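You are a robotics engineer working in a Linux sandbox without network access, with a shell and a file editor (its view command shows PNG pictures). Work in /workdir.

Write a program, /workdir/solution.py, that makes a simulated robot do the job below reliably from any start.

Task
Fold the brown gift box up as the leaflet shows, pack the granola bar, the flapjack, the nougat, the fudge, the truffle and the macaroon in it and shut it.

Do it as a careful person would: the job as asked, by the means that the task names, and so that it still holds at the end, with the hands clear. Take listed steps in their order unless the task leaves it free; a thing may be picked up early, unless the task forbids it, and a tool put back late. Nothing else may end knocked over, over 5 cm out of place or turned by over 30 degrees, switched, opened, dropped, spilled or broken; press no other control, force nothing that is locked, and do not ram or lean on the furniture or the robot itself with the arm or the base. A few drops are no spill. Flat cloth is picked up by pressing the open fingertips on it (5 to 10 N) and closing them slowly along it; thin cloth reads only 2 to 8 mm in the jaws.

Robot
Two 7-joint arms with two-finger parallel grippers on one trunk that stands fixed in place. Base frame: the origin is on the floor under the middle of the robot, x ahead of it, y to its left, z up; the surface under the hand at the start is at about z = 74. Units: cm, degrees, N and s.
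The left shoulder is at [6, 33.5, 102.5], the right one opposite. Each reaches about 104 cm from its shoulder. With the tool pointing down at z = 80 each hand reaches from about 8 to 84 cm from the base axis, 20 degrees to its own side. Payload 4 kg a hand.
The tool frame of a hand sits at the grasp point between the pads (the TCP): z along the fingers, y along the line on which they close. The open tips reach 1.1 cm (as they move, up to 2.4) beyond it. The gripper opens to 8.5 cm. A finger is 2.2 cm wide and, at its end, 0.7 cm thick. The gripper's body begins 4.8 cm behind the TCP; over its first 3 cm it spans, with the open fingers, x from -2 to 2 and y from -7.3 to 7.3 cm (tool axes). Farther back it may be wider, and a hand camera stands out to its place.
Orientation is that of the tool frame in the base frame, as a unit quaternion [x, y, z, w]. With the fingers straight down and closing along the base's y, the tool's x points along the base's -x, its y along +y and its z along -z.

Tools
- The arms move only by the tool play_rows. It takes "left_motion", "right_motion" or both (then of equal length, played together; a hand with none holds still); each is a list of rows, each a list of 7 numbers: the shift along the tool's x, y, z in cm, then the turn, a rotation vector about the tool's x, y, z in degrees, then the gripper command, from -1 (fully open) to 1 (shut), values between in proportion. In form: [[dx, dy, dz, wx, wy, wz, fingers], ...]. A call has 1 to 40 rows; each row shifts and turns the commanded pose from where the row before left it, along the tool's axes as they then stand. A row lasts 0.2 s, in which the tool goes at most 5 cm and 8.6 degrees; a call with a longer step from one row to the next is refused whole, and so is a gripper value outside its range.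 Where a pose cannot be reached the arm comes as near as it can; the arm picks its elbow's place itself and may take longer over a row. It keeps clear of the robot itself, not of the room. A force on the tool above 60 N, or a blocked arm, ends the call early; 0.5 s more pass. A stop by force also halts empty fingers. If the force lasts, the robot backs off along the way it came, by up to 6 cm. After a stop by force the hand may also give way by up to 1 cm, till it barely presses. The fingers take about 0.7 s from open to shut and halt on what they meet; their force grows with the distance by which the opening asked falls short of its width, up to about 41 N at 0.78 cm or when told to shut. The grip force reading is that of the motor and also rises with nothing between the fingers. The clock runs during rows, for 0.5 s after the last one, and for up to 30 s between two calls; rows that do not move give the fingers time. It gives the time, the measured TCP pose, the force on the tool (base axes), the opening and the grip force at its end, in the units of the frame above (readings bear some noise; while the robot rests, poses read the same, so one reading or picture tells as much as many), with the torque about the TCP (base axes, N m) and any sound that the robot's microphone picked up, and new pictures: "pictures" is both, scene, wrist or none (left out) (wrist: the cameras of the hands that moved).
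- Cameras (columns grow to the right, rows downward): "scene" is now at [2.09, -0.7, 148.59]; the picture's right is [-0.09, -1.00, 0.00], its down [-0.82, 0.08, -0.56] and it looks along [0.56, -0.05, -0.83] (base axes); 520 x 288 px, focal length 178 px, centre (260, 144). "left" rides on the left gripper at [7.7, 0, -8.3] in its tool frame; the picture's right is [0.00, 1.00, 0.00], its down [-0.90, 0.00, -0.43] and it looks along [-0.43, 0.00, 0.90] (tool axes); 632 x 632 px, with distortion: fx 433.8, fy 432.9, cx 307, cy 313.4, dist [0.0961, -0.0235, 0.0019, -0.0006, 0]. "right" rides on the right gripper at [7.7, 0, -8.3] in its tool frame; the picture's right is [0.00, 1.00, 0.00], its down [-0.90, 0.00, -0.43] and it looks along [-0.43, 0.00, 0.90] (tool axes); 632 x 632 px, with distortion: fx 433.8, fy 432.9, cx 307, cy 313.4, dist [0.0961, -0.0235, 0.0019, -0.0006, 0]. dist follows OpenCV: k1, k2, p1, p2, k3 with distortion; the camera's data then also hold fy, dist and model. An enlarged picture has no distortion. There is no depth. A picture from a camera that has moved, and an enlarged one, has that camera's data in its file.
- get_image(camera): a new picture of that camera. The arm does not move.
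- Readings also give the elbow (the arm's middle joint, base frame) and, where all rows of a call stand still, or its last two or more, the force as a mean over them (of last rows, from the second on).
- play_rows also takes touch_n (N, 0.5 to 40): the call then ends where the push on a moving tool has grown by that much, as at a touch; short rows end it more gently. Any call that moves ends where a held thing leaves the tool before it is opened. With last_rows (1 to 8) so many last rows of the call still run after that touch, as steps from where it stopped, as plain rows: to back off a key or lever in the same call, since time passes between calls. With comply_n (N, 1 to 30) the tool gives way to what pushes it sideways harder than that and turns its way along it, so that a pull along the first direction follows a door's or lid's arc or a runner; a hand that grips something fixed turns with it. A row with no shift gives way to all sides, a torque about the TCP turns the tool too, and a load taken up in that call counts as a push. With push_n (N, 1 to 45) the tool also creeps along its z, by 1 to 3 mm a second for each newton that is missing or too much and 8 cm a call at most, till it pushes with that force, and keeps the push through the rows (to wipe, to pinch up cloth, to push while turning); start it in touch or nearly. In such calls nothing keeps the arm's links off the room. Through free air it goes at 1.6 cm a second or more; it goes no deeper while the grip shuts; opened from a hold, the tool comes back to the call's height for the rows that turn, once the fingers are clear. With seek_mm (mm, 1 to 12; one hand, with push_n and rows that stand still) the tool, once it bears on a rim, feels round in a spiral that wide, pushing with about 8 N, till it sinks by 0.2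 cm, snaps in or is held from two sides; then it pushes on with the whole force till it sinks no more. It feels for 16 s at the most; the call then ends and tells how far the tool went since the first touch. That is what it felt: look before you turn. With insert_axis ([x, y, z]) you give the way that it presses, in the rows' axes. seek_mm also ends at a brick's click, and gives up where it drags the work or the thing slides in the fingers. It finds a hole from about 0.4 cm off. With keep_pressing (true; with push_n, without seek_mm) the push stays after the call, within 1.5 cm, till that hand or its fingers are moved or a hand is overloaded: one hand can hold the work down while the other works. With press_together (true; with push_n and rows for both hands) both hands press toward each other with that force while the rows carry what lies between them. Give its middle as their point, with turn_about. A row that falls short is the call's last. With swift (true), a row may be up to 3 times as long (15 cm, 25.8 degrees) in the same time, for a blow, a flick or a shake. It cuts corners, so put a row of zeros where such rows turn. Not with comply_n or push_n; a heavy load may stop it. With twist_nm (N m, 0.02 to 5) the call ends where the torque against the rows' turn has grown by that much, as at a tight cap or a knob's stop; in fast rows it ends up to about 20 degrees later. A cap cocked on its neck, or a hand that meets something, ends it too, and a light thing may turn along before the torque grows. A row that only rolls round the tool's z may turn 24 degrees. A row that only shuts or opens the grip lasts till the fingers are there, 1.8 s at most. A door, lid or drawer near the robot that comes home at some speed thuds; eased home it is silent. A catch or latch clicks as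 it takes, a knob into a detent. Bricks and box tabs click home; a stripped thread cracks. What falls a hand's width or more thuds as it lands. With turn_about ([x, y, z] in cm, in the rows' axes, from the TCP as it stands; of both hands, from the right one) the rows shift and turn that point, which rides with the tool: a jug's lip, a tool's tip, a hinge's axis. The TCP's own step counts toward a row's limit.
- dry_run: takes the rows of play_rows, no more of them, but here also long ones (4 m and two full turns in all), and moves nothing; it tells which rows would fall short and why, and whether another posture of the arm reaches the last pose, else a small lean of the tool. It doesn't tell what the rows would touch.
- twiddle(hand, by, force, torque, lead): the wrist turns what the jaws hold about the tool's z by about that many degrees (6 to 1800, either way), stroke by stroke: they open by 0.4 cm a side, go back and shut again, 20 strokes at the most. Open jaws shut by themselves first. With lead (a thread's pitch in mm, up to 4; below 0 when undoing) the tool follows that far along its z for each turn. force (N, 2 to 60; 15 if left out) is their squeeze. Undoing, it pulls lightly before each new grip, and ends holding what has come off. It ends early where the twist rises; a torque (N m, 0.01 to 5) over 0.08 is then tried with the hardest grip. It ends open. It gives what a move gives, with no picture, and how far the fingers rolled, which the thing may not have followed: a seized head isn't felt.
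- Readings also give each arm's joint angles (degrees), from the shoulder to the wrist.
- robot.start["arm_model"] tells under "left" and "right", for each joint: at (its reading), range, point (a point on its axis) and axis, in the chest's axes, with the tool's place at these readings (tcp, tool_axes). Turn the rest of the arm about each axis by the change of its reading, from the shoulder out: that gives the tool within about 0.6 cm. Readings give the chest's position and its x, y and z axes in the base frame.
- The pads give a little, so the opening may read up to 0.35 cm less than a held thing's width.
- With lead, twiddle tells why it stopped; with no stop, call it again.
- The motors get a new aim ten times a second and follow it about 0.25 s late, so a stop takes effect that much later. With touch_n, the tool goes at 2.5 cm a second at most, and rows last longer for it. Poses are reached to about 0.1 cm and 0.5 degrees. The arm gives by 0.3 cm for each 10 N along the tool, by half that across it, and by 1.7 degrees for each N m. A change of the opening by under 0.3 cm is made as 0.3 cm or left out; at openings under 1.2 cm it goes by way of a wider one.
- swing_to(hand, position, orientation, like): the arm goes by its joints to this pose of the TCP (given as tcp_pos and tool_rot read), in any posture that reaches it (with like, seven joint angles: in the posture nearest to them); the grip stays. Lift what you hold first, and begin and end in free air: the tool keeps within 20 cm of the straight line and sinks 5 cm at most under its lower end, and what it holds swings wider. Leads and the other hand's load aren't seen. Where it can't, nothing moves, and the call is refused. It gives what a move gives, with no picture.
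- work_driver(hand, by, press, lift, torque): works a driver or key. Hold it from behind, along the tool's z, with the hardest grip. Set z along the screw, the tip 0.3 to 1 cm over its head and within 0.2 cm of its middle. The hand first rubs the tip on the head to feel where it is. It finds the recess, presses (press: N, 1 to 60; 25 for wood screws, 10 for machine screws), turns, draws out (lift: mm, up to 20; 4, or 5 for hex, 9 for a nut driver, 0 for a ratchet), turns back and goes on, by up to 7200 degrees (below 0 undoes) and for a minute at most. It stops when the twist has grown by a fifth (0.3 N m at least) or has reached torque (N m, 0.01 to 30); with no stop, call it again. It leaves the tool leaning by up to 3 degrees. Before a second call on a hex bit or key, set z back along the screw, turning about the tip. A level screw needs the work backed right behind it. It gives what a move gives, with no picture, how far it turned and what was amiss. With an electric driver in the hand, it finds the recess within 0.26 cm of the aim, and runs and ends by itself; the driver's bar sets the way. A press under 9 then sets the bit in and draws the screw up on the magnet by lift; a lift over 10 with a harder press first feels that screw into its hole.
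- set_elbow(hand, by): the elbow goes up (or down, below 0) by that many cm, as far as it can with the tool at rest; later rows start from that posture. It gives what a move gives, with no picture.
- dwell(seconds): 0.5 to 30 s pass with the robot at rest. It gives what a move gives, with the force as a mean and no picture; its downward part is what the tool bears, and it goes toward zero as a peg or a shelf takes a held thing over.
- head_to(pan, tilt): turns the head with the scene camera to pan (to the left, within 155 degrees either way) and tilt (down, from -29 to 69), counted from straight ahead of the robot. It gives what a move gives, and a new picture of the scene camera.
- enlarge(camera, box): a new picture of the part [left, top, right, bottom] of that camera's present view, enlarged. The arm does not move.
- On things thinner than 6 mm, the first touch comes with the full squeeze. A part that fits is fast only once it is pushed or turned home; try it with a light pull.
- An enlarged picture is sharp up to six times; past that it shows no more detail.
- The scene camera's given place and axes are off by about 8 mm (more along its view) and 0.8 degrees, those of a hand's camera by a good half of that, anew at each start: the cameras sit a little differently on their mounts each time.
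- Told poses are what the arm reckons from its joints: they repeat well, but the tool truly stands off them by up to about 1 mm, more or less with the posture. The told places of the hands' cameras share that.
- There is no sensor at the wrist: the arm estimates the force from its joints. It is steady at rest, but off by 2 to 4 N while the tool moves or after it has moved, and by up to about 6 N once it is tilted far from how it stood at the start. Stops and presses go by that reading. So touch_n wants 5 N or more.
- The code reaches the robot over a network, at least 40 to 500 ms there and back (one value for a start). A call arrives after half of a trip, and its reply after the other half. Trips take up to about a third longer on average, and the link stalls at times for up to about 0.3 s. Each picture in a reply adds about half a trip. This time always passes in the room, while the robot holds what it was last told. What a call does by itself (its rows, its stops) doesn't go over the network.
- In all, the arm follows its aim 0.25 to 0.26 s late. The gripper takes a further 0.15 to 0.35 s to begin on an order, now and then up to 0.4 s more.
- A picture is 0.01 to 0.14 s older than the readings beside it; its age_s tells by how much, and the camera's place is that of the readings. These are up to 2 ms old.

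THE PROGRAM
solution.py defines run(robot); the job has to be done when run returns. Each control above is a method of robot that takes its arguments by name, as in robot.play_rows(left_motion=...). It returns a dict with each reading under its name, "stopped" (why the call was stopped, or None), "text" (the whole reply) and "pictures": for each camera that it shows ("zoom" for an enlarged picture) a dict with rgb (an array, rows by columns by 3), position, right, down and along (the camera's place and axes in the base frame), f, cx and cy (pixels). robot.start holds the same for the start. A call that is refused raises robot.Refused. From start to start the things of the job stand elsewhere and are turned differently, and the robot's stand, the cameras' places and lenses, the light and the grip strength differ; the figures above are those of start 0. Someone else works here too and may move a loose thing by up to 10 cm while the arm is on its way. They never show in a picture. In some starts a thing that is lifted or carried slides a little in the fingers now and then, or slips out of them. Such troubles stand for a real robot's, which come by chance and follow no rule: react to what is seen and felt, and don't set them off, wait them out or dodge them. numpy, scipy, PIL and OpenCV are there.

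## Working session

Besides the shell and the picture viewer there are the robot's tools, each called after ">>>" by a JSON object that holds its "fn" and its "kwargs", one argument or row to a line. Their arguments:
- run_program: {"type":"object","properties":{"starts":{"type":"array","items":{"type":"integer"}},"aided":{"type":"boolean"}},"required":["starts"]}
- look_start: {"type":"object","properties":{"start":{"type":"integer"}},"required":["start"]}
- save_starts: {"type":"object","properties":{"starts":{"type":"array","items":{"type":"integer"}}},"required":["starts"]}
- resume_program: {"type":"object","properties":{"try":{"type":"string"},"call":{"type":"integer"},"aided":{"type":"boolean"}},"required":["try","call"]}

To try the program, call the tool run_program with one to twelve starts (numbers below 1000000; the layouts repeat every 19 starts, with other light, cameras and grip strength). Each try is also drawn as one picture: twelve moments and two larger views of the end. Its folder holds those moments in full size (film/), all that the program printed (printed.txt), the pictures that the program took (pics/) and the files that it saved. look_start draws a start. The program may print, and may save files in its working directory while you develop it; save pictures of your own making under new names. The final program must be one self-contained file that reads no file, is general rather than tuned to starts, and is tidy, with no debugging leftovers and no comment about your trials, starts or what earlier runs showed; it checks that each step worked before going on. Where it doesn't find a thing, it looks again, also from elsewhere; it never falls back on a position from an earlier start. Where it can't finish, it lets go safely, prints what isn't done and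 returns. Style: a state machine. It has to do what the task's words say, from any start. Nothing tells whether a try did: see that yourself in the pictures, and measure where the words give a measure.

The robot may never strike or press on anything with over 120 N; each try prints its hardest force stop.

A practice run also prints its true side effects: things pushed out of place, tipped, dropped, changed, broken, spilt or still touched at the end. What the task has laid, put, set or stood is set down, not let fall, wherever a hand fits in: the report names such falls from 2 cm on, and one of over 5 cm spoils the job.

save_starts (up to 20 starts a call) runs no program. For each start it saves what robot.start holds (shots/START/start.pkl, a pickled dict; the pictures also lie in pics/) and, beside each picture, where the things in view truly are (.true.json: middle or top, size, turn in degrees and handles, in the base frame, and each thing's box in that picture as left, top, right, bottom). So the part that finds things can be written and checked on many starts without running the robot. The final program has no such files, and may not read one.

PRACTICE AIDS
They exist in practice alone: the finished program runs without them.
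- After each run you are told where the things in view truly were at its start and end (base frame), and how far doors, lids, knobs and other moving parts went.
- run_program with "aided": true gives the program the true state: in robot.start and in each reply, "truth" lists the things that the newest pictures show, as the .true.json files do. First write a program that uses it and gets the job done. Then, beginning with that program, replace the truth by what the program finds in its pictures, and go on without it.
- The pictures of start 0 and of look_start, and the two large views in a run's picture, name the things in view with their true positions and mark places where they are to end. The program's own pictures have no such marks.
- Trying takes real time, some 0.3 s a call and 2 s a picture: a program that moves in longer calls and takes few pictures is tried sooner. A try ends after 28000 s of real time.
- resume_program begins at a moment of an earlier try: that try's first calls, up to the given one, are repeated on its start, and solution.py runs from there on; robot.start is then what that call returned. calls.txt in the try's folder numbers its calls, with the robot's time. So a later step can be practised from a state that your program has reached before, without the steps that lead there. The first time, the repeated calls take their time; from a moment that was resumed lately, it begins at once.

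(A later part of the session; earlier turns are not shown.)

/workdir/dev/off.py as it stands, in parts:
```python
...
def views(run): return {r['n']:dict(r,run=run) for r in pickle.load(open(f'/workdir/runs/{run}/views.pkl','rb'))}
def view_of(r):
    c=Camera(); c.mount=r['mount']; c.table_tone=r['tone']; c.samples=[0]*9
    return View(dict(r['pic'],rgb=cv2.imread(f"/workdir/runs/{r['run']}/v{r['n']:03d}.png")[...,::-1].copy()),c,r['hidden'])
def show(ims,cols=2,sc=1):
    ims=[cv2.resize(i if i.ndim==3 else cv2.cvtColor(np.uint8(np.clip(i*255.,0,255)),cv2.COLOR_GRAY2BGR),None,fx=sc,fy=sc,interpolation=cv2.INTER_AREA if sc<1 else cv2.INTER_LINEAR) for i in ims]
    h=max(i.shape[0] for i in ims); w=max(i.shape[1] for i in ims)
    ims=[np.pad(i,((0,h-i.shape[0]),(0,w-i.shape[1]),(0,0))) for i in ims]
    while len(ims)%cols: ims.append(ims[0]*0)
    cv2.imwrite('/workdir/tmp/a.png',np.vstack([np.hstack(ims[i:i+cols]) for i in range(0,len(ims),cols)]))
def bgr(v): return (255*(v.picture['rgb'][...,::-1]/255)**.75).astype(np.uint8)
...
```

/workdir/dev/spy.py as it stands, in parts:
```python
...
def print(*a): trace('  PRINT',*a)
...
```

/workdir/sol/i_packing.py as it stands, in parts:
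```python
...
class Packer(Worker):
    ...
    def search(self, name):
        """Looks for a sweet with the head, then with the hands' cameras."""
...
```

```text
truly, at the start (base frame, cm): brown gift box middle [41.8, -7.4, 74.1], turned 2.0 degrees; granola bar middle [67.0, 10.9, 74.8], turned 177.0 degrees; brown gift box inside top [41.8, -7.2, 74.3], turned 2.0 degrees; flapjack middle [60.2, 11.6, 74.9], turned 103.0 degrees; nougat middle [54.3, -31.0, 75.0], turned -69.0 degrees; fudge middle [67.8, -18.8, 75.0], turned -131.0 degrees; truffle middle [60.0, -15.5, 75.1], turned -11.0 degrees; macaroon middle [65.5, -0.5, 75.1], turned -177.0 degrees; brown gift box right lid wing middle [51.3, 13.8, 74.1], turned to 0.0 degrees (shut 90.0, open 0.0); brown gift box lid flap middle [41.0, 22.8, 74.1], turned to 0.0 degrees (shut 90.0, open 0.0); brown gift box lid middle [41.3, 13.2, 74.1], turned to 0.0 degrees (shut 90.0, open 0.0); brown gift box right back ear middle [52.6, 3.4, 74.1], turned to 0.0 degrees (shut 90.0, open 0.0); brown gift box back wall middle [41.6, 3.2, 74.1], turned to -0.0 degrees (shut 90.0, open 0.0); brown gift box inner wall middle [42.3, -23.4, 74.1], turned to 0.0 degrees (shut 90.0, open 0.0); brown gift box wall top middle [42.2, -20.7, 74.1], turned to -0.0 degrees (shut 90.0, open 0.0); brown gift box right front ear middle [53.2, -17.9, 74.1], turned to -0.0 degrees (shut 90.0, open 0.0)
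truly, at the end (base frame, cm): brown gift box middle [44.6, -2.6, 74.1], turned -1.0 degrees; granola bar middle [41.2, -2.6, 75.1], turned 90.0 degrees; brown gift box inside top [44.6, -2.4, 74.3], turned -1.0 degrees; flapjack middle [47.6, 1.7, 75.2], turned 0.0 degrees; nougat middle [48.3, -2.6, 75.3], turned -91.0 degrees; fudge middle [41.6, 2.0, 75.3], turned -91.0 degrees; truffle middle [41.5, -6.7, 75.4], turned 48.0 degrees; macaroon middle [47.5, -6.7, 75.4], turned 156.0 degrees; brown gift box wall top middle [44.6, -10.5, 79.0], turned to 82.0 degrees (shut 90.0, open 0.0); brown gift box front wall middle [44.6, -10.8, 76.6], turned to 89.4 degrees (shut 90.0, open 0.0); brown gift box inner wall middle [44.6, -10.1, 76.7], turned to 97.0 degrees (shut 90.0, open 0.0); brown gift box lid flap middle [44.6, -9.7, 76.9], turned to 87.5 degrees (shut 90.0, open 0.0); brown gift box lid middle [44.6, -2.0, 78.9], turned to 92.3 degrees (shut 90.0, open 0.0); brown gift box right side middle [53.3, -2.7, 76.6], turned to 89.2 degrees (shut 90.0, open 0.0); brown gift box left lid wing middle [36.5, -2.2, 77.0], turned to 92.2 degrees (shut 90.0, open 0.0); brown gift box left side middle [36.0, -2.5, 76.6], turned to 89.2 degrees (shut 90.0, open 0.0)
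truly, parts that move: brown gift box right lid wing turns from 90 (shut) to 0 (open) degrees: 0 at the start, 0 to 156.7 on the way, 92.4 at the end; brown gift box lid flap turns from 90 (shut) to 0 (open) degrees: 0 at the start, 0 to 116.3 on the way, 87.5 at the end; brown gift box lid turns from 90 (shut) to 0 (open) degrees: 0 at the start, -1.7 to 92.3 on the way, 92.3 at the end; brown gift box right back ear turns from 90 (shut) to 0 (open) degrees: 0 at the start, -27.9 to 151.1 on the way, 89.5 at the end; brown gift box back wall turns from 90 (shut) to 0 (open) degrees: -0 at the start, -0 to 90.5 on the way, 88.1 at the end; brown gift box inner wall turns from 90 (shut) to 0 (open) degrees: 0 at the start, 0 to 120.8 on the way, 97 at the end; brown gift box wall top turns from 90 (shut) to 0 (open) degrees: -0 at the start, -0 to 82.3 on the way, 82 at the end; brown gift box right front ear turns from 90 (shut) to 0 (open) degrees: -0 at the start, -27.9 to 150.3 on the way, 89.6 at the end

start 49: the program ran to its end; ended at 789 s after 429 calls; force stops 0; side effects: gift fudge broken; picture: runs/051_start49/film.png
truly, at the start (base frame, cm): brown gift box middle [37.5, -9.6, 74.1], turned -11.0 degrees; granola bar middle [65.8, 16.6, 74.8], turned 91.0 degrees; brown gift box inside top [37.5, -9.4, 74.3], turned -11.0 degrees; flapjack middle [64.1, 7.6, 74.9], turned -141.0 degrees; nougat middle [57.6, -5.0, 75.0], turned 98.0 degrees; fudge middle [66.5, -4.3, 75.0], turned -31.0 degrees; truffle middle [64.8, -19.8, 75.1], turned -29.0 degrees; macaroon middle [57.5, -15.5, 75.1], turned -169.0 degrees; brown gift box right lid wing middle [51.2, 9.1, 74.1], turned to 0.0 degrees (shut 90.0, open 0.0); brown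 gift box lid middle [41.3, 10.7, 74.1], turned to 0.0 degrees (shut 90.0, open 0.0); brown gift box lid flap middle [43.0, 20.1, 74.1], turned to 0.0 degrees (shut 90.0, open 0.0); brown gift box right back ear middle [50.3, -1.3, 74.1], turned to 0.0 degrees (shut 90.0, open 0.0); brown gift box right front ear middle [46.3, -22.2, 74.1], turned to -0.0 degrees (shut 90.0, open 0.0); brown gift box back wall middle [39.4, 0.8, 74.1], turned to -0.0 degrees (shut 90.0, open 0.0); brown gift box left lid wing middle [31.5, 12.8, 74.1], turned to 0.0 degrees (shut 90.0, open 0.0); brown gift box inner wall middle [34.5, -25.3, 74.1], turned to 0.0 degrees (shut 90.0, open 0.0)
truly, at the end (base frame, cm): brown gift box middle [39.7, -7.1, 74.1], turned -2.0 degrees; granola bar middle [36.2, -6.9, 75.1], turned 87.0 degrees; brown gift box inside top [39.7, -6.9, 74.3], turned -2.0 degrees; flapjack middle [42.7, -2.9, 75.2], turned 178.0 degrees; nougat middle [43.5, -7.5, 75.3], turned 88.0 degrees; brown gift box wall top middle [39.4, -14.9, 79.0], turned to 82.5 degrees (shut 90.0, open 0.0); brown gift box right front ear middle [45.2, -15.2, 76.6], turned to 89.6 degrees (shut 90.0, open 0.0); brown gift box front wall middle [39.4, -15.3, 76.6], turned to 89.4 degrees (shut 90.0, open 0.0); brown gift box inner wall middle [39.4, -14.6, 76.7], turned to 96.6 degrees (shut 90.0, open 0.0); brown gift box lid flap middle [39.4, -14.1, 76.7], turned to 86.3 degrees (shut 90.0, open 0.0); brown gift box lid middle [39.8, -6.4, 78.8], turned to 93.4 degrees (shut 90.0, open 0.0); brown gift box right lid wing middle [47.9, -7.0, 77.0], turned to 91.7 degrees (shut 90.0, open 0.0); brown gift box right side middle [48.4, -7.5, 76.6], turned to 89.4 degrees (shut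 90.0, open 0.0); brown gift box left lid wing middle [31.6, -6.3, 77.0], turned to 91.4 degrees (shut 90.0, open 0.0); brown gift box left side middle [31.1, -6.7, 76.6], turned to 89.4 degrees (shut 90.0, open 0.0); brown gift box right back ear middle [46.0, 0.5, 76.6], turned to 89.4 degrees (shut 90.0, open 0.0)
truly, parts that move: brown gift box right lid wing turns from 90 (shut) to 0 (open) degrees: 0 at the start, 0 to 156.2 on the way, 91.7 at the end; brown gift box lid turns from 90 (shut) to 0 (open) degrees: 0 at the start, -1.1 to 93.4 on the way, 93.4 at the end; brown gift box lid flap turns from 90 (shut) to 0 (open) degrees: 0 at the start, 0 to 115.4 on the way, 86.3 at the end; brown gift box right back ear turns from 90 (shut) to 0 (open) degrees: 0 at the start, -28.7 to 149.8 on the way, 89.4 at the end; brown gift box right front ear turns from 90 (shut) to 0 (open) degrees: -0 at the start, -28.8 to 150.6 on the way, 89.6 at the end; brown gift box back wall turns from 90 (shut) to 0 (open) degrees: -0 at the start, -0 to 90.5 on the way, 87.5 at the end; brown gift box left lid wing turns from 90 (shut) to 0 (open) degrees: 0 at the start, 0 to 155.7 on the way, 91.4 at the end; brown gift box inner wall turns from 90 (shut) to 0 (open) degrees: 0 at the start, 0 to 121.9 on the way, 96.6 at the end

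start 51: the program ran to its end; ended at 753 s after 410 calls; force stops 0; side effects: none; picture: runs/051_start51/film.png
truly, at the start (base frame, cm): brown gift box middle [37.1, -3.2, 74.1], turned 2.0 degrees; granola bar middle [54.3, 30.2, 74.8], turned -29.0 degrees; brown gift box inside top [37.1, -3.1, 74.3], turned 2.0 degrees; flapjack middle [68.0, 6.1, 74.9], turned 5.0 degrees; nougat middle [61.3, -13.4, 75.0], turned -16.0 degrees; fudge middle [53.0, -25.4, 75.0], turned -44.0 degrees; truffle middle [54.0, 19.5, 75.1], turned -157.0 degrees; macaroon middle [58.8, -20.8, 75.1], turned -86.0 degrees; brown gift box right lid wing middle [46.4, 18.1, 74.1], turned to 0.0 degrees (shut 90.0, open 0.0); brown gift box inner wall middle [37.7, -19.2, 74.1], turned to 0.0 degrees (shut 90.0, open 0.0); brown gift box right front ear middle [48.5, -13.6, 74.1], turned to -0.0 degrees (shut 90.0, open 0.0); brown gift box right back ear middle [47.8, 7.7, 74.1], turned to 0.0 degrees (shut 90.0, open 0.0); brown gift box wall top middle [37.6, -16.5, 74.1], turned to -0.0 degrees (shut 90.0, open 0.0); brown gift box front wall middle [37.5, -13.8, 74.1], turned to -0.0 degrees (shut 90.0, open 0.0); brown gift box lid middle [36.3, 17.4, 74.1], turned to 0.0 degrees (shut 90.0, open 0.0); brown gift box back wall middle [36.7, 7.3, 74.1], turned to -0.0 degrees (shut 90.0, open 0.0)
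truly, at the end (base frame, cm): brown gift box middle [39.7, -9.9, 74.1], turned 0.0 degrees; granola bar middle [36.3, -10.2, 75.1], turned -89.0 degrees; brown gift box inside top [39.7, -9.8, 74.3], turned 0.0 degrees; flapjack middle [42.4, -5.7, 75.2], turned 0.0 degrees; nougat middle [43.3, -10.2, 75.3], turned -90.0 degrees; fudge middle [36.7, -5.3, 75.3], turned 0.0 degrees; truffle middle [36.5, -14.0, 75.4], turned 143.0 degrees; brown gift box wall top middle [39.7, -17.8, 79.0], turned to 82.1 degrees (shut 90.0, open 0.0); brown gift box right front ear middle [45.5, -17.7, 76.6], turned to 89.6 degrees (shut 90.0, open 0.0); brown gift box front wall middle [39.7, -18.1, 76.6], turned to 89.5 degrees (shut 90.0, open 0.0); brown gift box inner wall middle [39.7, -17.4, 76.7], turned to 97.0 degrees (shut 90.0, open 0.0); brown gift box lid flap middle [39.7, -17.0, 76.5], turned to 87.9 degrees (shut 90.0, open 0.0); brown gift box lid middle [39.7, -9.4, 78.7], turned to 92.2 degrees (shut 90.0, open 0.0); brown gift box right lid wing middle [47.8, -9.6, 76.9], turned to 92.6 degrees (shut 90.0, open 0.0); brown gift box right side middle [48.3, -9.9, 76.6], turned to 89.4 degrees (shut 90.0, open 0.0); brown gift box left lid wing middle [31.6, -9.7, 76.9], turned to 93.4 degrees (shut 90.0, open 0.0)
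truly, parts that move: brown gift box right lid wing turns from 90 (shut) to 0 (open) degrees: 0 at the start, 0 to 157.4 on the way, 92.6 at the end; brown gift box inner wall turns from 90 (shut) to 0 (open) degrees: 0 at the start, 0 to 122.3 on the way, 97 at the end; brown gift box right front ear turns from 90 (shut) to 0 (open) degrees: -0 at the start, -36.5 to 147.2 on the way, 89.6 at the end; brown gift box right back ear turns from 90 (shut) to 0 (open) degrees: 0 at the start, -36.5 to 150.3 on the way, 89.5 at the end; brown gift box wall top turns from 90 (shut) to 0 (open) degrees: -0 at the start, -0 to 82.2 on the way, 82.1 at the end; brown gift box front wall turns from 90 (shut) to 0 (open) degrees: -0 at the start, -0 to 91.3 on the way, 89.5 at the end; brown gift box lid turns from 90 (shut) to 0 (open) degrees: 0 at the start, -0.8 to 92.2 on the way, 92.2 at the end; brown gift box back wall turns from 90 (shut) to 0 (open) degrees: -0 at the start, -0 to 90.5 on the way, 89.5 at the end

start 53: the program ran to its end; ended at 757 s after 434 calls; force stops 0; side effects: none; picture: runs/051_start53/film.png
truly, at the start (base frame, cm): brown gift box middle [39.6, -0.1, 74.1], turned -20.0 degrees; granola bar middle [64.2, 27.6, 74.8], turned -101.0 degrees; brown gift box inside top [39.7, 0.0, 74.3], turned -20.0 degrees; flapjack middle [64.6, 7.7, 74.9], turned -40.0 degrees; nougat middle [66.8, -4.8, 75.0], turned -16.0 degrees; fudge middle [59.7, -15.2, 75.0], turned 88.0 degrees; truffle middle [53.7, -30.5, 75.1], turned 109.0 degrees; macaroon middle [61.3, -1.1, 75.1], turned 16.0 degrees; brown gift box right front ear middle [46.4, -14.0, 74.1], turned to -0.0 degrees (shut 90.0, open 0.0); brown gift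 box lid flap middle [49.8, 28.3, 74.1], turned to 0.0 degrees (shut 90.0, open 0.0); brown gift box lid middle [46.6, 19.3, 74.1], turned to 0.0 degrees (shut 90.0, open 0.0); brown gift box right side middle [50.0, -3.9, 74.1], turned to 0.0 degrees (shut 90.0, open 0.0); brown gift box inner wall middle [34.2, -15.2, 74.1], turned to 0.0 degrees (shut 90.0, open 0.0); brown gift box right lid wing middle [56.1, 16.2, 74.1], turned to 0.0 degrees (shut 90.0, open 0.0); brown gift box left lid wing middle [37.2, 23.0, 74.1], turned to 0.0 degrees (shut 90.0, open 0.0); brown gift box wall top middle [35.1, -12.7, 74.1], turned to -0.0 degrees (shut 90.0, open 0.0)
truly, at the end (base frame, cm): brown gift box middle [39.4, -6.2, 74.1], turned -4.0 degrees; granola bar middle [36.2, -6.1, 75.1], turned -94.0 degrees; brown gift box inside top [39.5, -6.0, 74.3], turned -4.0 degrees; brown gift box wall top middle [38.9, -14.0, 79.0], turned to 83.3 degrees (shut 90.0, open 0.0); brown gift box right front ear middle [44.6, -14.5, 76.6], turned to 89.6 degrees (shut 90.0, open 0.0); brown gift box front wall middle [38.8, -14.4, 76.6], turned to 89.4 degrees (shut 90.0, open 0.0); brown gift box inner wall middle [38.9, -13.7, 76.7], turned to 95.8 degrees (shut 90.0, open 0.0); brown gift box lid flap middle [38.9, -13.3, 76.8], turned to 89.3 degrees (shut 90.0, open 0.0); brown gift box lid middle [39.5, -5.7, 78.8], turned to 90.9 degrees (shut 90.0, open 0.0); brown gift box right lid wing middle [47.6, -6.6, 77.0], turned to 92.0 degrees (shut 90.0, open 0.0); brown gift box right side middle [48.1, -6.9, 76.6], turned to 89.2 degrees (shut 90.0, open 0.0); brown gift box left lid wing middle [31.4, -5.4, 77.0], turned to 93.5 degrees (shut 90.0, open 0.0); brown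 gift box left side middle [30.8, -5.6, 76.6], turned to 89.2 degrees (shut 90.0, open 0.0); brown gift box right back ear middle [46.0, 1.2, 76.6], turned to 89.6 degrees (shut 90.0, open 0.0); brown gift box back wall middle [40.1, 1.9, 76.6], turned to 90.0 degrees (shut 90.0, open 0.0); brown gift box left back ear middle [34.1, 2.1, 76.6], turned to 89.6 degrees (shut 90.0, open 0.0)
truly, parts that move: brown gift box right front ear turns from 90 (shut) to 0 (open) degrees: -0 at the start, -29 to 152 on the way, 89.6 at the end; brown gift box lid flap turns from 90 (shut) to 0 (open) degrees: 0 at the start, 0 to 117 on the way, 89.3 at the end; brown gift box lid turns from 90 (shut) to 0 (open) degrees: 0 at the start, -0.7 to 90.9 on the way, 90.9 at the end; brown gift box right side turns from 90 (shut) to 0 (open) degrees: 0 at the start, 0 to 147 on the way, 89.2 at the end; brown gift box inner wall turns from 90 (shut) to 0 (open) degrees: 0 at the start, 0 to 121.8 on the way, 95.8 at the end; brown gift box right lid wing turns from 90 (shut) to 0 (open) degrees: 0 at the start, 0 to 156.4 on the way, 92 at the end; brown gift box left lid wing turns from 90 (shut) to 0 (open) degrees: 0 at the start, 0 to 158.8 on the way, 93.5 at the end; brown gift box wall top turns from 90 (shut) to 0 (open) degrees: -0 at the start, -0 to 83.4 on the way, 83.3 at the end

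start 54: the program ran to its end; ended at 622 s after 311 calls; force stops 0; side effects: none; picture: runs/051_start54/film.png
truly, at the start (base frame, cm): brown gift box middle [43.3, 7.0, 74.1], turned 10.0 degrees; granola bar middle [63.4, 14.6, 74.8], turned -93.0 degrees; brown gift box inside top [43.3, 7.2, 74.3], turned 10.0 degrees; flapjack middle [49.2, -15.6, 74.9], turned 84.0 degrees; nougat middle [67.1, 26.0, 75.0], turned 164.0 degrees; fudge middle [62.3, -14.4, 75.0], turned -39.0 degrees; truffle middle [58.1, -31.6, 75.1], turned -55.0 degrees; macaroon middle [41.6, -21.3, 75.1], turned 52.0 degrees; brown gift box right back ear middle [52.3, 19.3, 74.1], turned to 0.0 degrees (shut 90.0, open 0.0); brown gift box right side middle [54.2, 9.0, 74.1], turned to 0.0 degrees (shut 90.0, open 0.0); brown gift box back wall middle [41.4, 17.5, 74.1], turned to -0.0 degrees (shut 90.0, open 0.0); brown gift box right lid wing middle [49.5, 29.4, 74.1], turned to 0.0 degrees (shut 90.0, open 0.0); brown gift box inner wall middle [46.1, -8.7, 74.1], turned to 0.0 degrees (shut 90.0, open 0.0); brown gift box lid middle [39.7, 27.3, 74.1], turned to 0.0 degrees (shut 90.0, open 0.0); brown gift box wall top middle [45.6, -6.1, 74.1], turned to -0.0 degrees (shut 90.0, open 0.0); brown gift box front wall middle [45.2, -3.4, 74.1], turned to -0.0 degrees (shut 90.0, open 0.0)
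truly, at the end (base frame, cm): brown gift box middle [39.1, 7.3, 74.1], turned 4.0 degrees; granola bar middle [63.4, 14.6, 74.8], turned -93.0 degrees; brown gift box inside top [39.1, 7.5, 74.3], turned 4.0 degrees; flapjack middle [49.2, -15.6, 74.9], turned 84.0 degrees; nougat middle [67.1, 26.0, 75.0], turned 164.0 degrees; fudge middle [62.3, -14.4, 75.0], turned -39.0 degrees; truffle middle [58.1, -31.6, 75.1], turned -55.0 degrees; macaroon middle [41.6, -21.3, 75.1], turned 52.0 degrees; brown gift box right lid wing middle [45.6, 28.5, 77.6], turned to 93.2 degrees (shut 90.0, open 0.0); brown gift box lid flap middle [36.9, 37.3, 76.9], turned to 1.3 degrees (shut 90.0, open 0.0); brown gift box lid middle [37.6, 27.8, 75.7], turned to -0.4 degrees (shut 90.0, open 0.0); brown gift box left lid wing middle [27.5, 27.4, 75.7], turned to 0.1 degrees (shut 90.0, open 0.0); brown gift box right back ear middle [44.5, 15.7, 76.6], turned to 86.5 degrees (shut 90.0, open 0.0); brown gift box back wall middle [38.3, 17.8, 74.5], turned to 7.4 degrees (shut 90.0, open 0.0); brown gift box left back ear middle [32.5, 14.7, 76.6], turned to 89.0 degrees (shut 90.0, open 0.0); brown gift box wall top middle [39.7, -0.5, 79.0], turned to 81.0 degrees (shut 90.0, open 0.0)
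truly, parts that move: brown gift box right back ear turns from 90 (shut) to 0 (open) degrees: 0 at the start, -27.9 to 149.6 on the way, 86.5 at the end; brown gift box right side turns from 90 (shut) to 0 (open) degrees: 0 at the start, 0 to 146.6 on the way, 88.8 at the end; brown gift box back wall turns from 90 (shut) to 0 (open) degrees: -0 at the start, -0 to 37.5 on the way, 7.4 at the end; brown gift box right lid wing turns from 90 (shut) to 0 (open) degrees: 0 at the start, 0 to 158.2 on the way, 93.2 at the end; brown gift box inner wall turns from 90 (shut) to 0 (open) degrees: 0 at the start, 0 to 123.5 on the way, 98 at the end; brown gift box lid turns from 90 (shut) to 0 (open) degrees: 0 at the start, -0.9 to 0 on the way, -0.4 at the end; brown gift box wall top turns from 90 (shut) to 0 (open) degrees: -0 at the start, -0 to 81.1 on the way, 81 at the end; brown gift box front wall turns from 90 (shut) to 0 (open) degrees: -0 at the start, -0 to 91.5 on the way, 89.5 at the end

start 55: the program ran to its end; ended at 810 s after 433 calls; force stops 0; side effects: none; picture: runs/051_start55/film.png
truly, at the start (base frame, cm): brown gift box middle [60.1, 1.0, 74.1], turned -17.0 degrees; granola bar middle [80.0, -17.1, 74.8], turned -2.0 degrees; brown gift box inside top [60.1, 1.1, 74.3], turned -17.0 degrees; flapjack middle [79.6, -1.5, 74.9], turned 173.0 degrees; nougat middle [71.1, -25.1, 75.0], turned -90.0 degrees; fudge middle [78.9, -10.0, 75.0], turned -110.0 degrees; truffle middle [60.3, -26.7, 75.1], turned 48.0 degrees; macaroon middle [69.4, -31.8, 75.1], turned 90.0 degrees; brown gift box left side middle [49.4, 4.1, 74.1], turned to 0.0 degrees (shut 90.0, open 0.0); brown gift box left back ear middle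 [52.5, 14.2, 74.1], turned to 0.0 degrees (shut 90.0, open 0.0); brown gift box inner wall middle [55.5, -14.4, 74.1], turned to 0.0 degrees (shut 90.0, open 0.0); brown gift box left front ear middle [46.4, -6.2, 74.1], turned to -0.0 degrees (shut 90.0, open 0.0); brown gift box wall top middle [56.3, -11.8, 74.1], turned to -0.0 degrees (shut 90.0, open 0.0); brown gift box back wall middle [63.1, 11.1, 74.1], turned to -0.0 degrees (shut 90.0, open 0.0); brown gift box left lid wing middle [56.4, 23.9, 74.1], turned to 0.0 degrees (shut 90.0, open 0.0); brown gift box front wall middle [57.0, -9.2, 74.1], turned to -0.0 degrees (shut 90.0, open 0.0)
truly, at the end (base frame, cm): brown gift box middle [53.0, -2.6, 74.1], turned -5.0 degrees; granola bar middle [51.7, -1.6, 75.1], turned 86.0 degrees; brown gift box inside top [53.0, -2.4, 74.3], turned -5.0 degrees; flapjack middle [56.3, 2.5, 75.2], turned 175.0 degrees; nougat middle [58.0, -3.3, 75.3], turned -95.0 degrees; fudge middle [50.4, 2.1, 75.3], turned -5.0 degrees; truffle middle [49.5, -6.7, 75.4], turned 133.0 degrees; macaroon middle [55.5, -7.1, 75.4], turned 145.0 degrees; brown gift box wall top middle [52.3, -10.4, 79.0], turned to 85.0 degrees (shut 90.0, open 0.0); brown gift box front wall middle [52.3, -10.7, 76.6], turned to 89.4 degrees (shut 90.0, open 0.0); brown gift box inner wall middle [52.3, -10.0, 76.6], turned to 94.1 degrees (shut 90.0, open 0.0); brown gift box lid flap middle [52.4, -9.6, 76.6], turned to 87.5 degrees (shut 90.0, open 0.0); brown gift box lid middle [53.0, -2.0, 78.7], turned to 92.5 degrees (shut 90.0, open 0.0); brown gift box left lid wing middle [44.9, -1.6, 76.9], turned to 92.8 degrees (shut 90.0, open 0.0); brown gift box left side middle [44.3, -1.8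, 76.6], turned to 89.4 degrees (shut 90.0, open 0.0); brown gift box left back ear middle [47.6, 5.7, 76.6], turned to 89.5 degrees (shut 90.0, open 0.0)
truly, parts that move: brown gift box left side turns from 90 (shut) to 0 (open) degrees: 0 at the start, 0 to 147.6 on the way, 89.4 at the end; brown gift box left back ear turns from 90 (shut) to 0 (open) degrees: 0 at the start, -31.8 to 153.5 on the way, 89.5 at the end; brown gift box inner wall turns from 90 (shut) to 0 (open) degrees: 0 at the start, 0 to 110 on the way, 94.1 at the end; brown gift box left front ear turns from 90 (shut) to 0 (open) degrees: -0 at the start, -31.8 to 153.1 on the way, 89.6 at the end; brown gift box wall top turns from 90 (shut) to 0 (open) degrees: -0 at the start, -0 to 85.1 on the way, 85 at the end; brown gift box back wall turns from 90 (shut) to 0 (open) degrees: -0 at the start, -0 to 90.5 on the way, 89 at the end; brown gift box left lid wing turns from 90 (shut) to 0 (open) degrees: 0 at the start, 0 to 157.4 on the way, 92.8 at the end; brown gift box front wall turns from 90 (shut) to 0 (open) degrees: -0 at the start, -0 to 92.8 on the way, 89.4 at the end
```

```bash
cd /workdir && dev/pa .
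```

```text
== 051_start39 @cameras:8 near wing:220,230,241,252,263,274,285,297
  #220 TEXT 226 left hand out of reach, approached as far as the arm can: row 7 (row 7: joint 4 at its end (1 is
  #220 near wing: the left hand cannot get there
  #230 TEXT 236 left hand out of reach, approached as far as the arm can: row 7 (row 7: joint 4 at its end (1 is
  #230 near wing: the left hand cannot get there
  #241 TEXT 247 left hand out of reach, approached as far as the arm can: row 7 (row 7: joint 4 at its end (1 is
  #241 near wing: the left hand cannot get there
  #252 TEXT 258 left hand out of reach, approached as far as the arm can: row 7 (row 7: joint 4 at its end (1 is
  #252 near wing: the left hand cannot get there
  #263 TEXT 269 left hand out of reach, approached as far as the arm can: row 7 (row 7: joint 4 at its end (1 is
  #263 near wing: the left hand cannot get there
  #274 TEXT 280 left hand out of reach, approached as far as the arm can: row 7 (row 7: joint 4 at its end (1 is
  #274 near wing: the left hand cannot get there
  #285 TEXT 291 left hand out of reach, approached as far as the arm can: row 7 (row 7: joint 4 at its end (1 is
  #285 near wing: the left hand cannot get there
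  #297 TEXT 303 left hand out of reach, approached as far as the arm can: row 7 (row 7: joint 4 at its end (1 is
  #297 near wing: the left hand cannot get there
  #297 Stopping, since near wing does not succeed. Not done: near wing, flap, lid up, granola bar, nougat, flapj
  #297 END 308 567 bw=7 fbe=87 fs=89 fwg=92 nbe=89
== 051_start40 @cameras:8 @near side:58 near wing:229,242,255,268,281,295,308,321
  #229 TEXT 237 left hand out of reach, approached as far as the arm can: row 2 (row 2: joint 4 at its end (1 is
  #229 near wing: the left hand cannot get there
  #242 TEXT 250 left hand out of reach, approached as far as the arm can: row 2 (row 2: joint 4 at its end (1 is
  #242 near wing: the left hand cannot get there
  #255 TEXT 263 left hand out of reach, approached as far as the arm can: row 2 (row 2: joint 4 at its end (1 is
  #255 near wing: the left hand cannot get there
  #268 TEXT 276 left hand out of reach, approached as far as the arm can: row 2 (row 2: joint 4 at its end (1 is
  #268 near wing: the left hand cannot get there
  #281 TEXT 289 left hand out of reach, approached as far as the arm can: row 2 (row 2: joint 4 at its end (1 is
  #281 near wing: the left hand cannot get there
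  #295 TEXT 303 left hand out of reach, approached as far as the arm can: row 2 (row 2: joint 4 at its end (1 is
  #295 near wing: the left hand cannot get there
  #308 TEXT 316 left hand out of reach, approached as far as the arm can: row 2 (row 2: joint 4 at its end (1 is
  #308 near wing: the left hand cannot get there
  #321 TEXT 329 left hand out of reach, approached as far as the arm can: row 2 (row 2: joint 4 at its end (1 is
  #321 near wing: the left hand cannot get there
  #321 Stopping, since near wing does not succeed. Not done: near wing, flap, lid up, granola bar, nougat, flapj
  #321 END 334 640 ffe=90 fwg=93 fw=90 iw=99 wt=80
== 051_start41 @cameras:8
  #286 find_stray nougat 0.00 [ 12.4 13.4 -10.5]
  #286 find_stray nougat 0.84 [ -0.3 9.7 -73.5]
  #381 The box is folded, packed and shut.
  #381 END 406 828 ffe=90 fwg=93 f=87 fw=89 iw=96 l=93 nfe=90 wt=83
== 051_start42 @cameras:8,17 near side:65,79,94,108 @back ears:125
  #65 near side: the edge slipped off the fingers
  #79 near side: the edge slipped off the fingers
  #94 near side: the edge slipped off the fingers
  #403 find_stray truffle 0.00 [10.2 6.8 0. ]
  #403 find_stray truffle 0.85 [ 4.7 -10. 0. ]
  #446 The box is folded, packed and shut.
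  #446 END 470 857 bw=89 ffe=90 f=88 fw=89 iw=97 nbe=90 nfe=90 wt=82
== 051_start44 @cameras:8 near side:56,70 @back crease:172 near wing:244,261,278
  #56 near side: the edge slipped off the fingers
  #437 The box is folded, packed and shut.
  #437 END 461 948 bw=89 fbe=90 ffe=90 f=89 fw=89 iw=96 nfe=90 wt=83
== 051_start45 @cameras:8 near side:57,74,91,113,127,144,161,179 @near side:105 @back crease:278 @far wing:332 truffle:486,499
  #91 near side: the edge slipped off the fingers
  #113 near side: the edge slipped off the fingers
  #486 truffle: it slipped out of the fingers
  #538 The box is folded, packed and shut.
  #538 END 563 1125 ffe=90 fwg=93 f=88 fw=89 iw=95 l=92 nfe=90 wt=84
== 051_start48 cameras:8,32 @far side:56 macaroon:385,393
  #8 cameras: the cameras' views of the blank do not agree
  #8 err [ 0.05  1.76 -0.59]
  #385 pick_up macaroon -0.79 [-2.4 2.4 0. ]
  #385 macaroon: it has been moved
  #414 The box is folded, packed and shut.
  #414 END 439 847 ffe=90 fwg=92 f=88 fw=89 iw=97 l=92 nfe=90 wt=82
== 051_start49 @cameras:8 @near side:57 granola bar:278,287 macaroon:372,384
  #278 pick_up granola bar -0.29 [ 2.4 -2.4 -100.5]
  #278 granola bar: it has been moved
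  #372 macaroon: it slipped out of the fingers
  #405 The box is folded, packed and shut.
  #405 END 429 788 ffe=90 fwg=92 f=86 fw=89 iw=97 l=93 nfe=90 wt=82
== 051_start51 @near side:49
  #386 The box is folded, packed and shut.
  #386 END 410 752 ffe=90 fwg=93 f=88 fw=90 iw=97 l=92 nfe=90 wt=82
== 051_start53 @cameras:8 @near side:56 nougat:300,314
  #300 nougat: it slipped out of the fingers
  #409 The box is folded, packed and shut.
  #409 END 434 756 ffe=90 fwg=92 f=89 fw=89 iw=96 l=91 nfe=90 wt=83
== 051_start54 @cameras:8 near wing:221,232,244,255,266,277,288,300
  #221 TEXT 227 left hand out of reach, approached as far as the arm can: row 8 (row 8: joint 4 at its end (1 is
  #221 near wing: the left hand cannot get there
  #232 TEXT 238 left hand out of reach, approached as far as the arm can: row 8 (row 8: joint 4 at its end (1 is
  #232 near wing: the left hand cannot get there
  #244 TEXT 250 left hand out of reach, approached as far as the arm can: row 8 (row 8: joint 4 at its end (1 is
  #244 near wing: the left hand cannot get there
  #255 TEXT 261 left hand out of reach, approached as far as the arm can: row 8 (row 8: joint 4 at its end (1 is
  #255 near wing: the left hand cannot get there
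  #266 TEXT 272 left hand out of reach, approached as far as the arm can: row 8 (row 8: joint 4 at its end (1 is
  #266 near wing: the left hand cannot get there
  #277 TEXT 283 left hand out of reach, approached as far as the arm can: row 8 (row 8: joint 4 at its end (1 is
  #277 near wing: the left hand cannot get there
  #288 TEXT 294 left hand out of reach, approached as far as the arm can: row 8 (row 8: joint 4 at its end (1 is
  #288 near wing: the left hand cannot get there
  #300 TEXT 306 left hand out of reach, approached as far as the arm can: row 8 (row 8: joint 4 at its end (1 is
  #300 near wing: the left hand cannot get there
  #300 Stopping, since near wing does not succeed. Not done: near wing, flap, lid up, granola bar, nougat, flapj
  #300 END 311 621 bw=7 fbe=86 fwg=93 nbe=89 wt=81
== 051_start55 @cameras:8 nougat:289,298 flapjack:316,332
  #270 plan granola bar right 6.2 0 -32 [-1.4 0.8 90. ]
  #289 plan nougat right 2.4 90 0 [ 5.1 -0.3 270. ]
  #289 pick_up nougat -0.70 [-2.4 -2.4 73.5]
  #289 nougat: it has been moved
  #298 plan nougat right 2.4 90 0 [ 5.1 -0.3 270. ]
  #316 plan flapjack left 4.6 0 -32 [ 15 6 360]
  #332 plan flapjack left 3.6 -90 0 [2.9 5.1 0. ]
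  #407 The box is folded, packed and shut.
  #407 END 433 809 ffe=90 f=88 fw=89 iw=94 l=92 nfe=90 nwg=93 wt=85
```

```bash
cd /workdir
dev/mv 051_start49 374 384 | cut -c1-175 | sed 's/ j7.*\]//; s/pack.transfer//'; echo; dev/mv 051_start45 490 497 | cut -c1-175| sed 's/ j7.*\]//; s/pack.transfer//'; echo; dev/mv 051_start53 305 311 | cut -c1-175| sed 's/ j7.*\]//; s/pack.transfer//'; echo; grep -h -m1 "out of reach" runs/051_start40/log.txt; dev/mv 051_start40 235 237 l | cut -c1-120; dev/mv 051_start39 226 226 l | cut -c1-120
```

```text
374 696 transfer/pick_up/go r [18.1 -8.6 3.5] d[0.07 -0.04 0.11] F[-0 2 1] 5.75 0 E -12 S[18 -8.6 1.1] -167 t0 
375 697 /pick_up r [18.1 -8.6 3.4] d[0.01 -0.04 0.05] F[0 0 -0] 5.75 0 E -12 S[18 -8.6 1.1] -167 t0 
377 700 transfer/pick_up/feel_down r [18 -8.6 0.8] d[0.04 -0.03 -0] F[1 1 -1] 5.75 0 E -12 S[18 -8.6 1.1] -167 t0 
378 702 transfer/pick_up/set_gap r [18 -8.6 0.5] d[0.05 -0.02 0.03] F[1 1 -1] 3.32 7 E -12 S[18.1 -8.7 1.1] -167 t0 
379 703 /carry r [14.7 -8.5 1.7] d[11.78 -4.24 -4.97] F[0 1 -0] 3.0 0 E -14 S[15.7 -7.7 1.1] -159 t0 STOP 
380 705 /set_gap r [14.7 -8.5 1.9] d[0 0 -0.01] F[-0 1 -1] 4.21 0 E -14 S[15.6 -7.7 1.1] -159 t0 
381 707  r [14.7 -8.6 12] d[-0.03 -0.05 0.01] F[-0 0 -1] 4.21 0 E -16 S[15.6 -7.7 1.1] -159 t0 
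382 709 withdraw/go_home E -23 S[15.6 -7.7 1.1] -159 t0 

490 993 /pick_up r [25.2 -33.4 3.4] d[0.03 -0.02 0.01] F[-2 1 -1] 5.84 0 E -26 S[25 -33.6 1.1] -121 t0 
492 996 transfer/pick_up/feel_down r [25.4 -33.8 0.8] d[0.03 -0.01 -0.03] F[-3 -1 2] 5.81 0 E -26 S[25 -33.6 1.1] -121 t0 
493 997 transfer/pick_up/set_gap r [25.4 -33.8 0.5] d[0.03 -0.02 0.02] F[-3 -1 3] 3.33 5 E -26 S[25 -33.7 1.1] -121 t0 
494 999 /carry r [22.1 -27.5 1.7] d[25.09 -23.17 -5.02] F[-1 -1 -0] 3.11 0 E -23 S[22.3 -27.5 1.1] -110 t0 STOP 
495 1001 /set_gap r [22.1 -27.5 1.8] d[-0.03 -0.02 -0.01] F[-1 -1 -1] 4.23 0 E -23 S[22.3 -27.5 1.1] -110 t0 
496 1003  r [22.1 -27.5 12.1] d[0 -0.05 0.05] F[-1 1 -1] 4.2 0 E -23 S[22.3 -27.5 1.1] -110 t0 
497 1006 withdraw/go_home E -23 S[22.3 -27.5 1.1] -110 t0 

305 556 /pick_up r [27.2 3.1 3.4] d[0.03 -0.06 0.02] F[0 -1 1] 4.89 0 E -12 S[27 3.1 1] -12 t0 
307 558 transfer/pick_up/feel_down r [27.2 3.1 0.8] d[0.06 -0.03 0.04] F[0 -2 1] 4.89 0 E -12 S[27 3.1 1] -12 t0 
308 560 transfer/pick_up/set_gap r [27.2 3.1 0.5] d[0.07 -0.04 0.03] F[0 -1 2] 2.27 8 E -12 S[27.2 3.1 1] -12 t0 
309 561 /carry r [23.3 2.8 3.8] d[19.65 3.05 -2.86] F[0 -1 1] 2.08 0 E -10 S[26.7 2.9 1] -16 t0 STOP 
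310 563 /set_gap r [23.2 2.7 3.8] d[-0.04 -0.01 -0.04] F[1 -0 1] 3.16 0 E -10 S[26.7 2.9 1] -16 t0 
311 565  r [23.2 2.7 12] d[-0.03 -0.03 0.01] F[1 -0 1] 3.16 0 E -12 S[26.7 2.9 1] -16 t0 

   TEXT 237 left hand out of reach, approached as far as the arm can: row 2 (row 2: joint 4 at its end (1 is at the shoulder); short by 2.1 cm and 0.0 degrees)
235 440 bend/pry/approach/go l [-14.4 22 7.4] d[-0.03 -0.04 0.07] F[-2 1 -0] 4.0 0 E -6 bw=6 fs=89 fwg=93 j7 [-33, 57] 
 confirm 236 [39.7 2 2] err [0.01 0.23 -0.04] b=5 bw=0/6 
237 444 fold_wing/bend/pry/approach l [-14.3 21.8 5.4] d[0.06 -0.22 4.21] F[-1 -1 -0] 4.0 0 E -6 bw=6 fs=89 fwg=93 j7 [-
226 441 bend/pry/approach/go l [-13 22.4 8.7] d[1.38 0.35 1.3] F[-0 0 2] 4.0 0 E -3 bw=4 fwg=92 ns=89 j7 [10, 44] 
```

```bash
cd /workdir && n=$(grep -m1 ' fudge$' runs/051_start49/log.txt | sed 's/#\([0-9]*\).*/\1/'); dev/mv 051_start49 $n $((n+17)) | cut -c1-175 | sed 's/ j7.*\]//; s/pack.transfer//'; python3 - <<'E'
import glob,re
for d in sorted(glob.glob('/workdir/runs/05[01]_*')):
    names=[(int(m[1]),m[2]) for m in re.finditer(r'#(\d+) t=\d+ (.*)',open(d+'/log.txt').read())]
    o=[]
    for l in open(d+'/moves.txt'):
        if 'pick_up/set_gap' in l:
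            n=int(l.split()[0]); m=re.search(r'\] (\S+) (\d+) E',l); o.append(f"{[k for c,k in names if c<n][-1][:3]} {m[1]}/{m[2]}")
    if o: print(d[-7:],' '.join(o))
E
cat dev/kin.py | head -40
```

```text
341 637 transfer/pick_up/go r [26.6 3 3.5] d[-0.02 -0.05 0.12] F[-0 1 0] 5.64 0 E -11 S[26.6 3 1] -29 t0 
342 638 /pick_up r [26.6 2.9 3.5] d[-0.02 -0.06 0.13] F[-0 1 0] 5.64 0 E -11 S[26.6 3 1] -29 t0 
344 640 transfer/pick_up/feel_down r [26.6 2.9 1] d[0.04 -0.08 0.14] F[-0 0 1] 5.64 0 E -11 S[26.6 3 1] -29 t0 
345 643 transfer/pick_up/set_gap r [26.6 2.9 0.6] d[0.04 -0.09 0.16] F[-0 0 1] 2.73 13 E -11 S[26.7 3 1] -28 t0 
346 644 transfer/pick_up/set_gap r [26.6 2.9 0.6] d[0.04 -0.1 0.16] F[-0 0 1] 2.73 6 E -11 S[26.7 3 1] -28 t0 
347 651 /carry r [-2.9 4.3 3.4] d[0.04 0.03 -0.03] F[1 1 0] 2.73 6 E -10 S[-2.9 4.4 3.7] 0 t0 
 confirm 348 [39.8 -6.2 -2.1] err [-0.09 0.05 0.03] 
349 653 /feel_down r [-2.9 4.3 0.9] d[0.09 -0 0.17] F[-1 -1 5] 2.75 6 E -9 S[-2.9 4.4 1.3] 0 t0 
350 655 /set_gap r [-2.9 4.3 1] d[0.09 -0 0.17] F[-0 -0 0] 4.0 0 E -9 S[-2.9 4.4 1.3] 0 t0 
351 657  r [-3 4.3 12.1] d[-0.01 -0.03 0.12] F[-0 1 -1] 4.0 0 E -14 S[-2.9 4.4 1.3] 0 t0 
352 660 pack/look_down/go r [-4.5 -0.2 16] d[-0.02 0.01 0.02] F[0 1 -0] 8.53 0 E -13 S[-2.9 4.4 1.3] 0 t0 
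354 663 withdraw/go_home E -23 S[-2.9 4.4 1.3] 0 t0 
start12 gra 2.66/5 nou 2.3/4 fla 3.49/5 fud 3.1/4 tru 3.31/5 mac 3.35/6
start14 gra 6.07/3 nou 2.31/4 fla 3.53/4 fud 3.07/3 tru 3.27/3 mac 3.33/3
start17 gra 3.08/4 gra 6.04/4 nou 2.28/6 fla 4.44/4 fud 3.08/4 tru 3.29/4 mac 3.36/7
start18 gra 2.72/5 nou 2.31/3 fla 3.52/4 fud 3.08/3 tru 3.28/3 mac 3.37/5
_start5 gra 2.74/5 nou 2.32/6 fla 3.53/3 fud 3.08/4 tru 3.31/4 mac 3.34/5
_start8 gra 2.67/5 nou 2.29/6 fla 3.53/4 fud 3.07/4 tru 3.32/4 mac 3.35/6
start41 gra 2.68/5 nou 2.28/7 fla 3.36/2 fla 3.36/3 fud 2.72/24 fud 2.76/4 tru 3.36/5 mac 3.36/6
start42 gra 2.67/6 nou 2.29/7 fla 3.45/8 fud 3.04/6 tru 3.28/8 mac 3.28/7
start44 gra 2.68/6 nou 2.31/6 fla 3.48/6 fud 3.04/5 tru 3.25/6 mac 3.33/5
start45 gra 2.73/6 nou 2.31/6 fla 3.43/5 fud 3.04/4 tru 3.33/5 tru 3.29/5 mac 3.36/8
start48 gra 6.08/3 nou 2.3/5 fla 3.53/3 fud 3.13/3 tru 3.31/4 mac 3.35/5
start49 gra 2.67/8 nou 2.32/7 fla 3.48/6 fud 2.73/13 fud 2.73/6 tru 3.27/7 mac 3.32/7 mac 3.32/7
start51 gra 2.71/5 nou 2.32/5 fla 3.52/4 fud 3.08/4 tru 3.31/5 mac 3.36/5
start53 gra 2.67/6 nou 2.27/8 nou 2.32/6 fla 3.48/7 fud 3.05/4 tru 3.27/5 mac 3.24/6
start55 gra 6.02/4 nou 2.3/5 fla 4.45/4 fla 3.49/6 fud 3.04/5 tru 3.26/4 mac 3.36/7
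import pickle,numpy as np
from scipy.spatial.transform import Rotation as R
M=pickle.load(open('/workdir/shots/18/start.pkl','rb'))['arm_model']
def fk(h,q):
    m=M[h]; rot=np.eye(3); off=np.array([0,0,102.48]); P=[];A=[]
    for p,a,d in zip(np.array(m['point']),np.array(m['axis']),np.array(q)-m['at']):
        P.append(rot@p+off); A.append(rot@a); r=R.from_rotvec(a*d,degrees=True).as_matrix(); off=off+rot@(p-r@p); rot=rot@r
    return rot@m['tcp']+off,rot@np.array(m['tool_axes']).T,np.array(P),np.array(A)
def follow(h,q,pos,rot,n=60):
    q=np.array(q,float)
    for i in range(n+4):
        t,r,P,A=fk(h,q); J=np.vstack([np.cross(A,t-P).T/100,A.T]); e=np.r_[(pos-t)/100,R.from_matrix(rot@r.T).as_rotvec()]/max(1,n-i)
        q+=np.degrees(np.linalg.pinv(J)@e)
    return q
def swivel(h,q):
    t,r,P,A=fk(h,q); u=P[5]-P[1]; u/=np.linalg.norm(u); l=np.cross([0,0,1],u); l/=np.linalg.norm(l); e=P[3]-P[1]
    return round(np.degrees(np.arctan2(e@l,e@np.cross(u,l)))),P[3].round()
def up(az): c=np.array([np.cos(np.radians(az)),np.sin(np.radians(az)),0]); return np.column_stack([c,np.cross([0,0,-1],c),[0,0,-1]])
if __name__=='__main__':
    for h,s,q0,y in(('right',-1,[55,31,38,99,-22,58,-10],-31),('left',1,[45,29,20,99,-12,56,-20],36)):
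        q=follow(h,q0,np.array([45,10*s,90.4]),up(0)); print(h,q.round(),swivel(h,q))
        q=follow(h,q,np.array([45,y,100.4]),up(0)); print(' home',q.round(),swivel(h,q))
        for x,yy,az in((45,10,0),(45,25,-90),(42,37,-90),(60,38,-90),(60,38,-130),(42,28,90),(27,9,0),(42,0,90),(75,20,-90)):
            k=follow(h,q,np.array([x,yy*s,77]),up(az*s)); print('  ',x,yy*s,az*s,k.round(),swivel(h,k))
```

```bash
cd /workdir && ls runs/051_start49 | grep -v '^v[0-9]' ; sed -n '344,347p' runs/051_start49/calls.txt | cut -c1-200; for k in flapjack fudge; do n=$(grep -m1 " $k\$" runs/051_start41/log.txt | sed 's/#\([0-9]*\).*/\1/'); dev/mv 051_start41 $n $((n+14)) | grep -E 'feel|set_gap' | cut -c1-175 | sed 's/ j7.*\]//; s/pack.transfer//'; done; python3 - <<'E'
exec(open('dev/off.py').read())
V=views('051_start49')
for n in (343,353): print(V[n]['truth'].get('fudge'))
show([bgr(view_of(V[n])) for n in (343,353)],2,.6)
E
```

```text
calls.txt
film
film.png
log.txt
moves.txt
pics
printed.txt
snap.pkl
solution.py
views.pkl
344 640.5 s play_rows
345 642.6 s play_rows
346 644.3 s play_rows
347 650.7 s play_rows
313 649 transfer/pick_up/feel_down l [21 4.7 0.9] d[0.05 0.11 -0.01] F[-0 0 1] 6.04 0 E -22 S[21 4.6 0.9] 47 t0 
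314 652 transfer/pick_up/set_gap l [21 4.7 0.4] d[0.05 0.09 -0.06] F[-1 -1 1] 3.36 2 E -22 S[21.1 4.7 0.9] 47 t0 STOP 
315 652 transfer/pick_up/set_gap l [21 4.5 0.5] d[0.03 -0.06 0.01] F[0 -1 -0] 3.36 3 E -22 S[21.1 4.5 1] 46 t0 
318 660 /feel_down l [3 4.1 0.8] d[0.08 0.04 0.01] F[1 0 0] 3.36 3 E -22 S[3 4.1 1.3] 1 t0 
319 662 /set_gap l [3 4 0.9] d[0.06 -0.07 0.03] F[1 0 -0] 4.44 0 E -22 S[3 4 1.2] 1 t0 
332 683 transfer/pick_up/feel_down l [20.3 17.4 0.9] d[-0.02 -0.05 0.04] F[0 1 0] 5.64 0 E -22 S[20.3 17.5 1] -165 t0 
333 686 transfer/pick_up/set_gap l [20.3 17.4 0.6] d[-0.01 -0.06 0.12] F[1 1 0] 2.72 24 E -22 S[20.3 17.5 1] -165 t0 
334 687 transfer/pick_up/set_gap l [20.3 17.4 0.5] d[-0.02 -0.07 0.11] F[0 0 -0] 2.76 4 E -22 S[20.3 17.5 1] -165 t0 
337 697 /feel_down l [-3 4.3 0.8] d[-0.01 0 0.11] F[0 1 -0] 2.76 4 E -22 S[-3 4.3 1.3] 90 t0 
338 698 /set_gap l [-3 4.3 1] d[-0.01 0.01 0.12] F[-0 1 0] 4.04 0 E -22 S[-3 4.3 1.3] 90 t0 
{'name': 'fudge', 'centre': [66.5, -4.3, 75.0], 'size': [3.2, 3.2, 2.0], 'yaw': -31.0, 'tilt': 0, 'foot_top_z': [74.0, 76.0]}
{'name': 'fudge', 'centre': [37.1, -1.7, 75.3], 'size': [3.2, 3.2, 2.0], 'yaw': -2.0, 'tilt': 0, 'foot_top_z': [74.3, 76.3]}
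```

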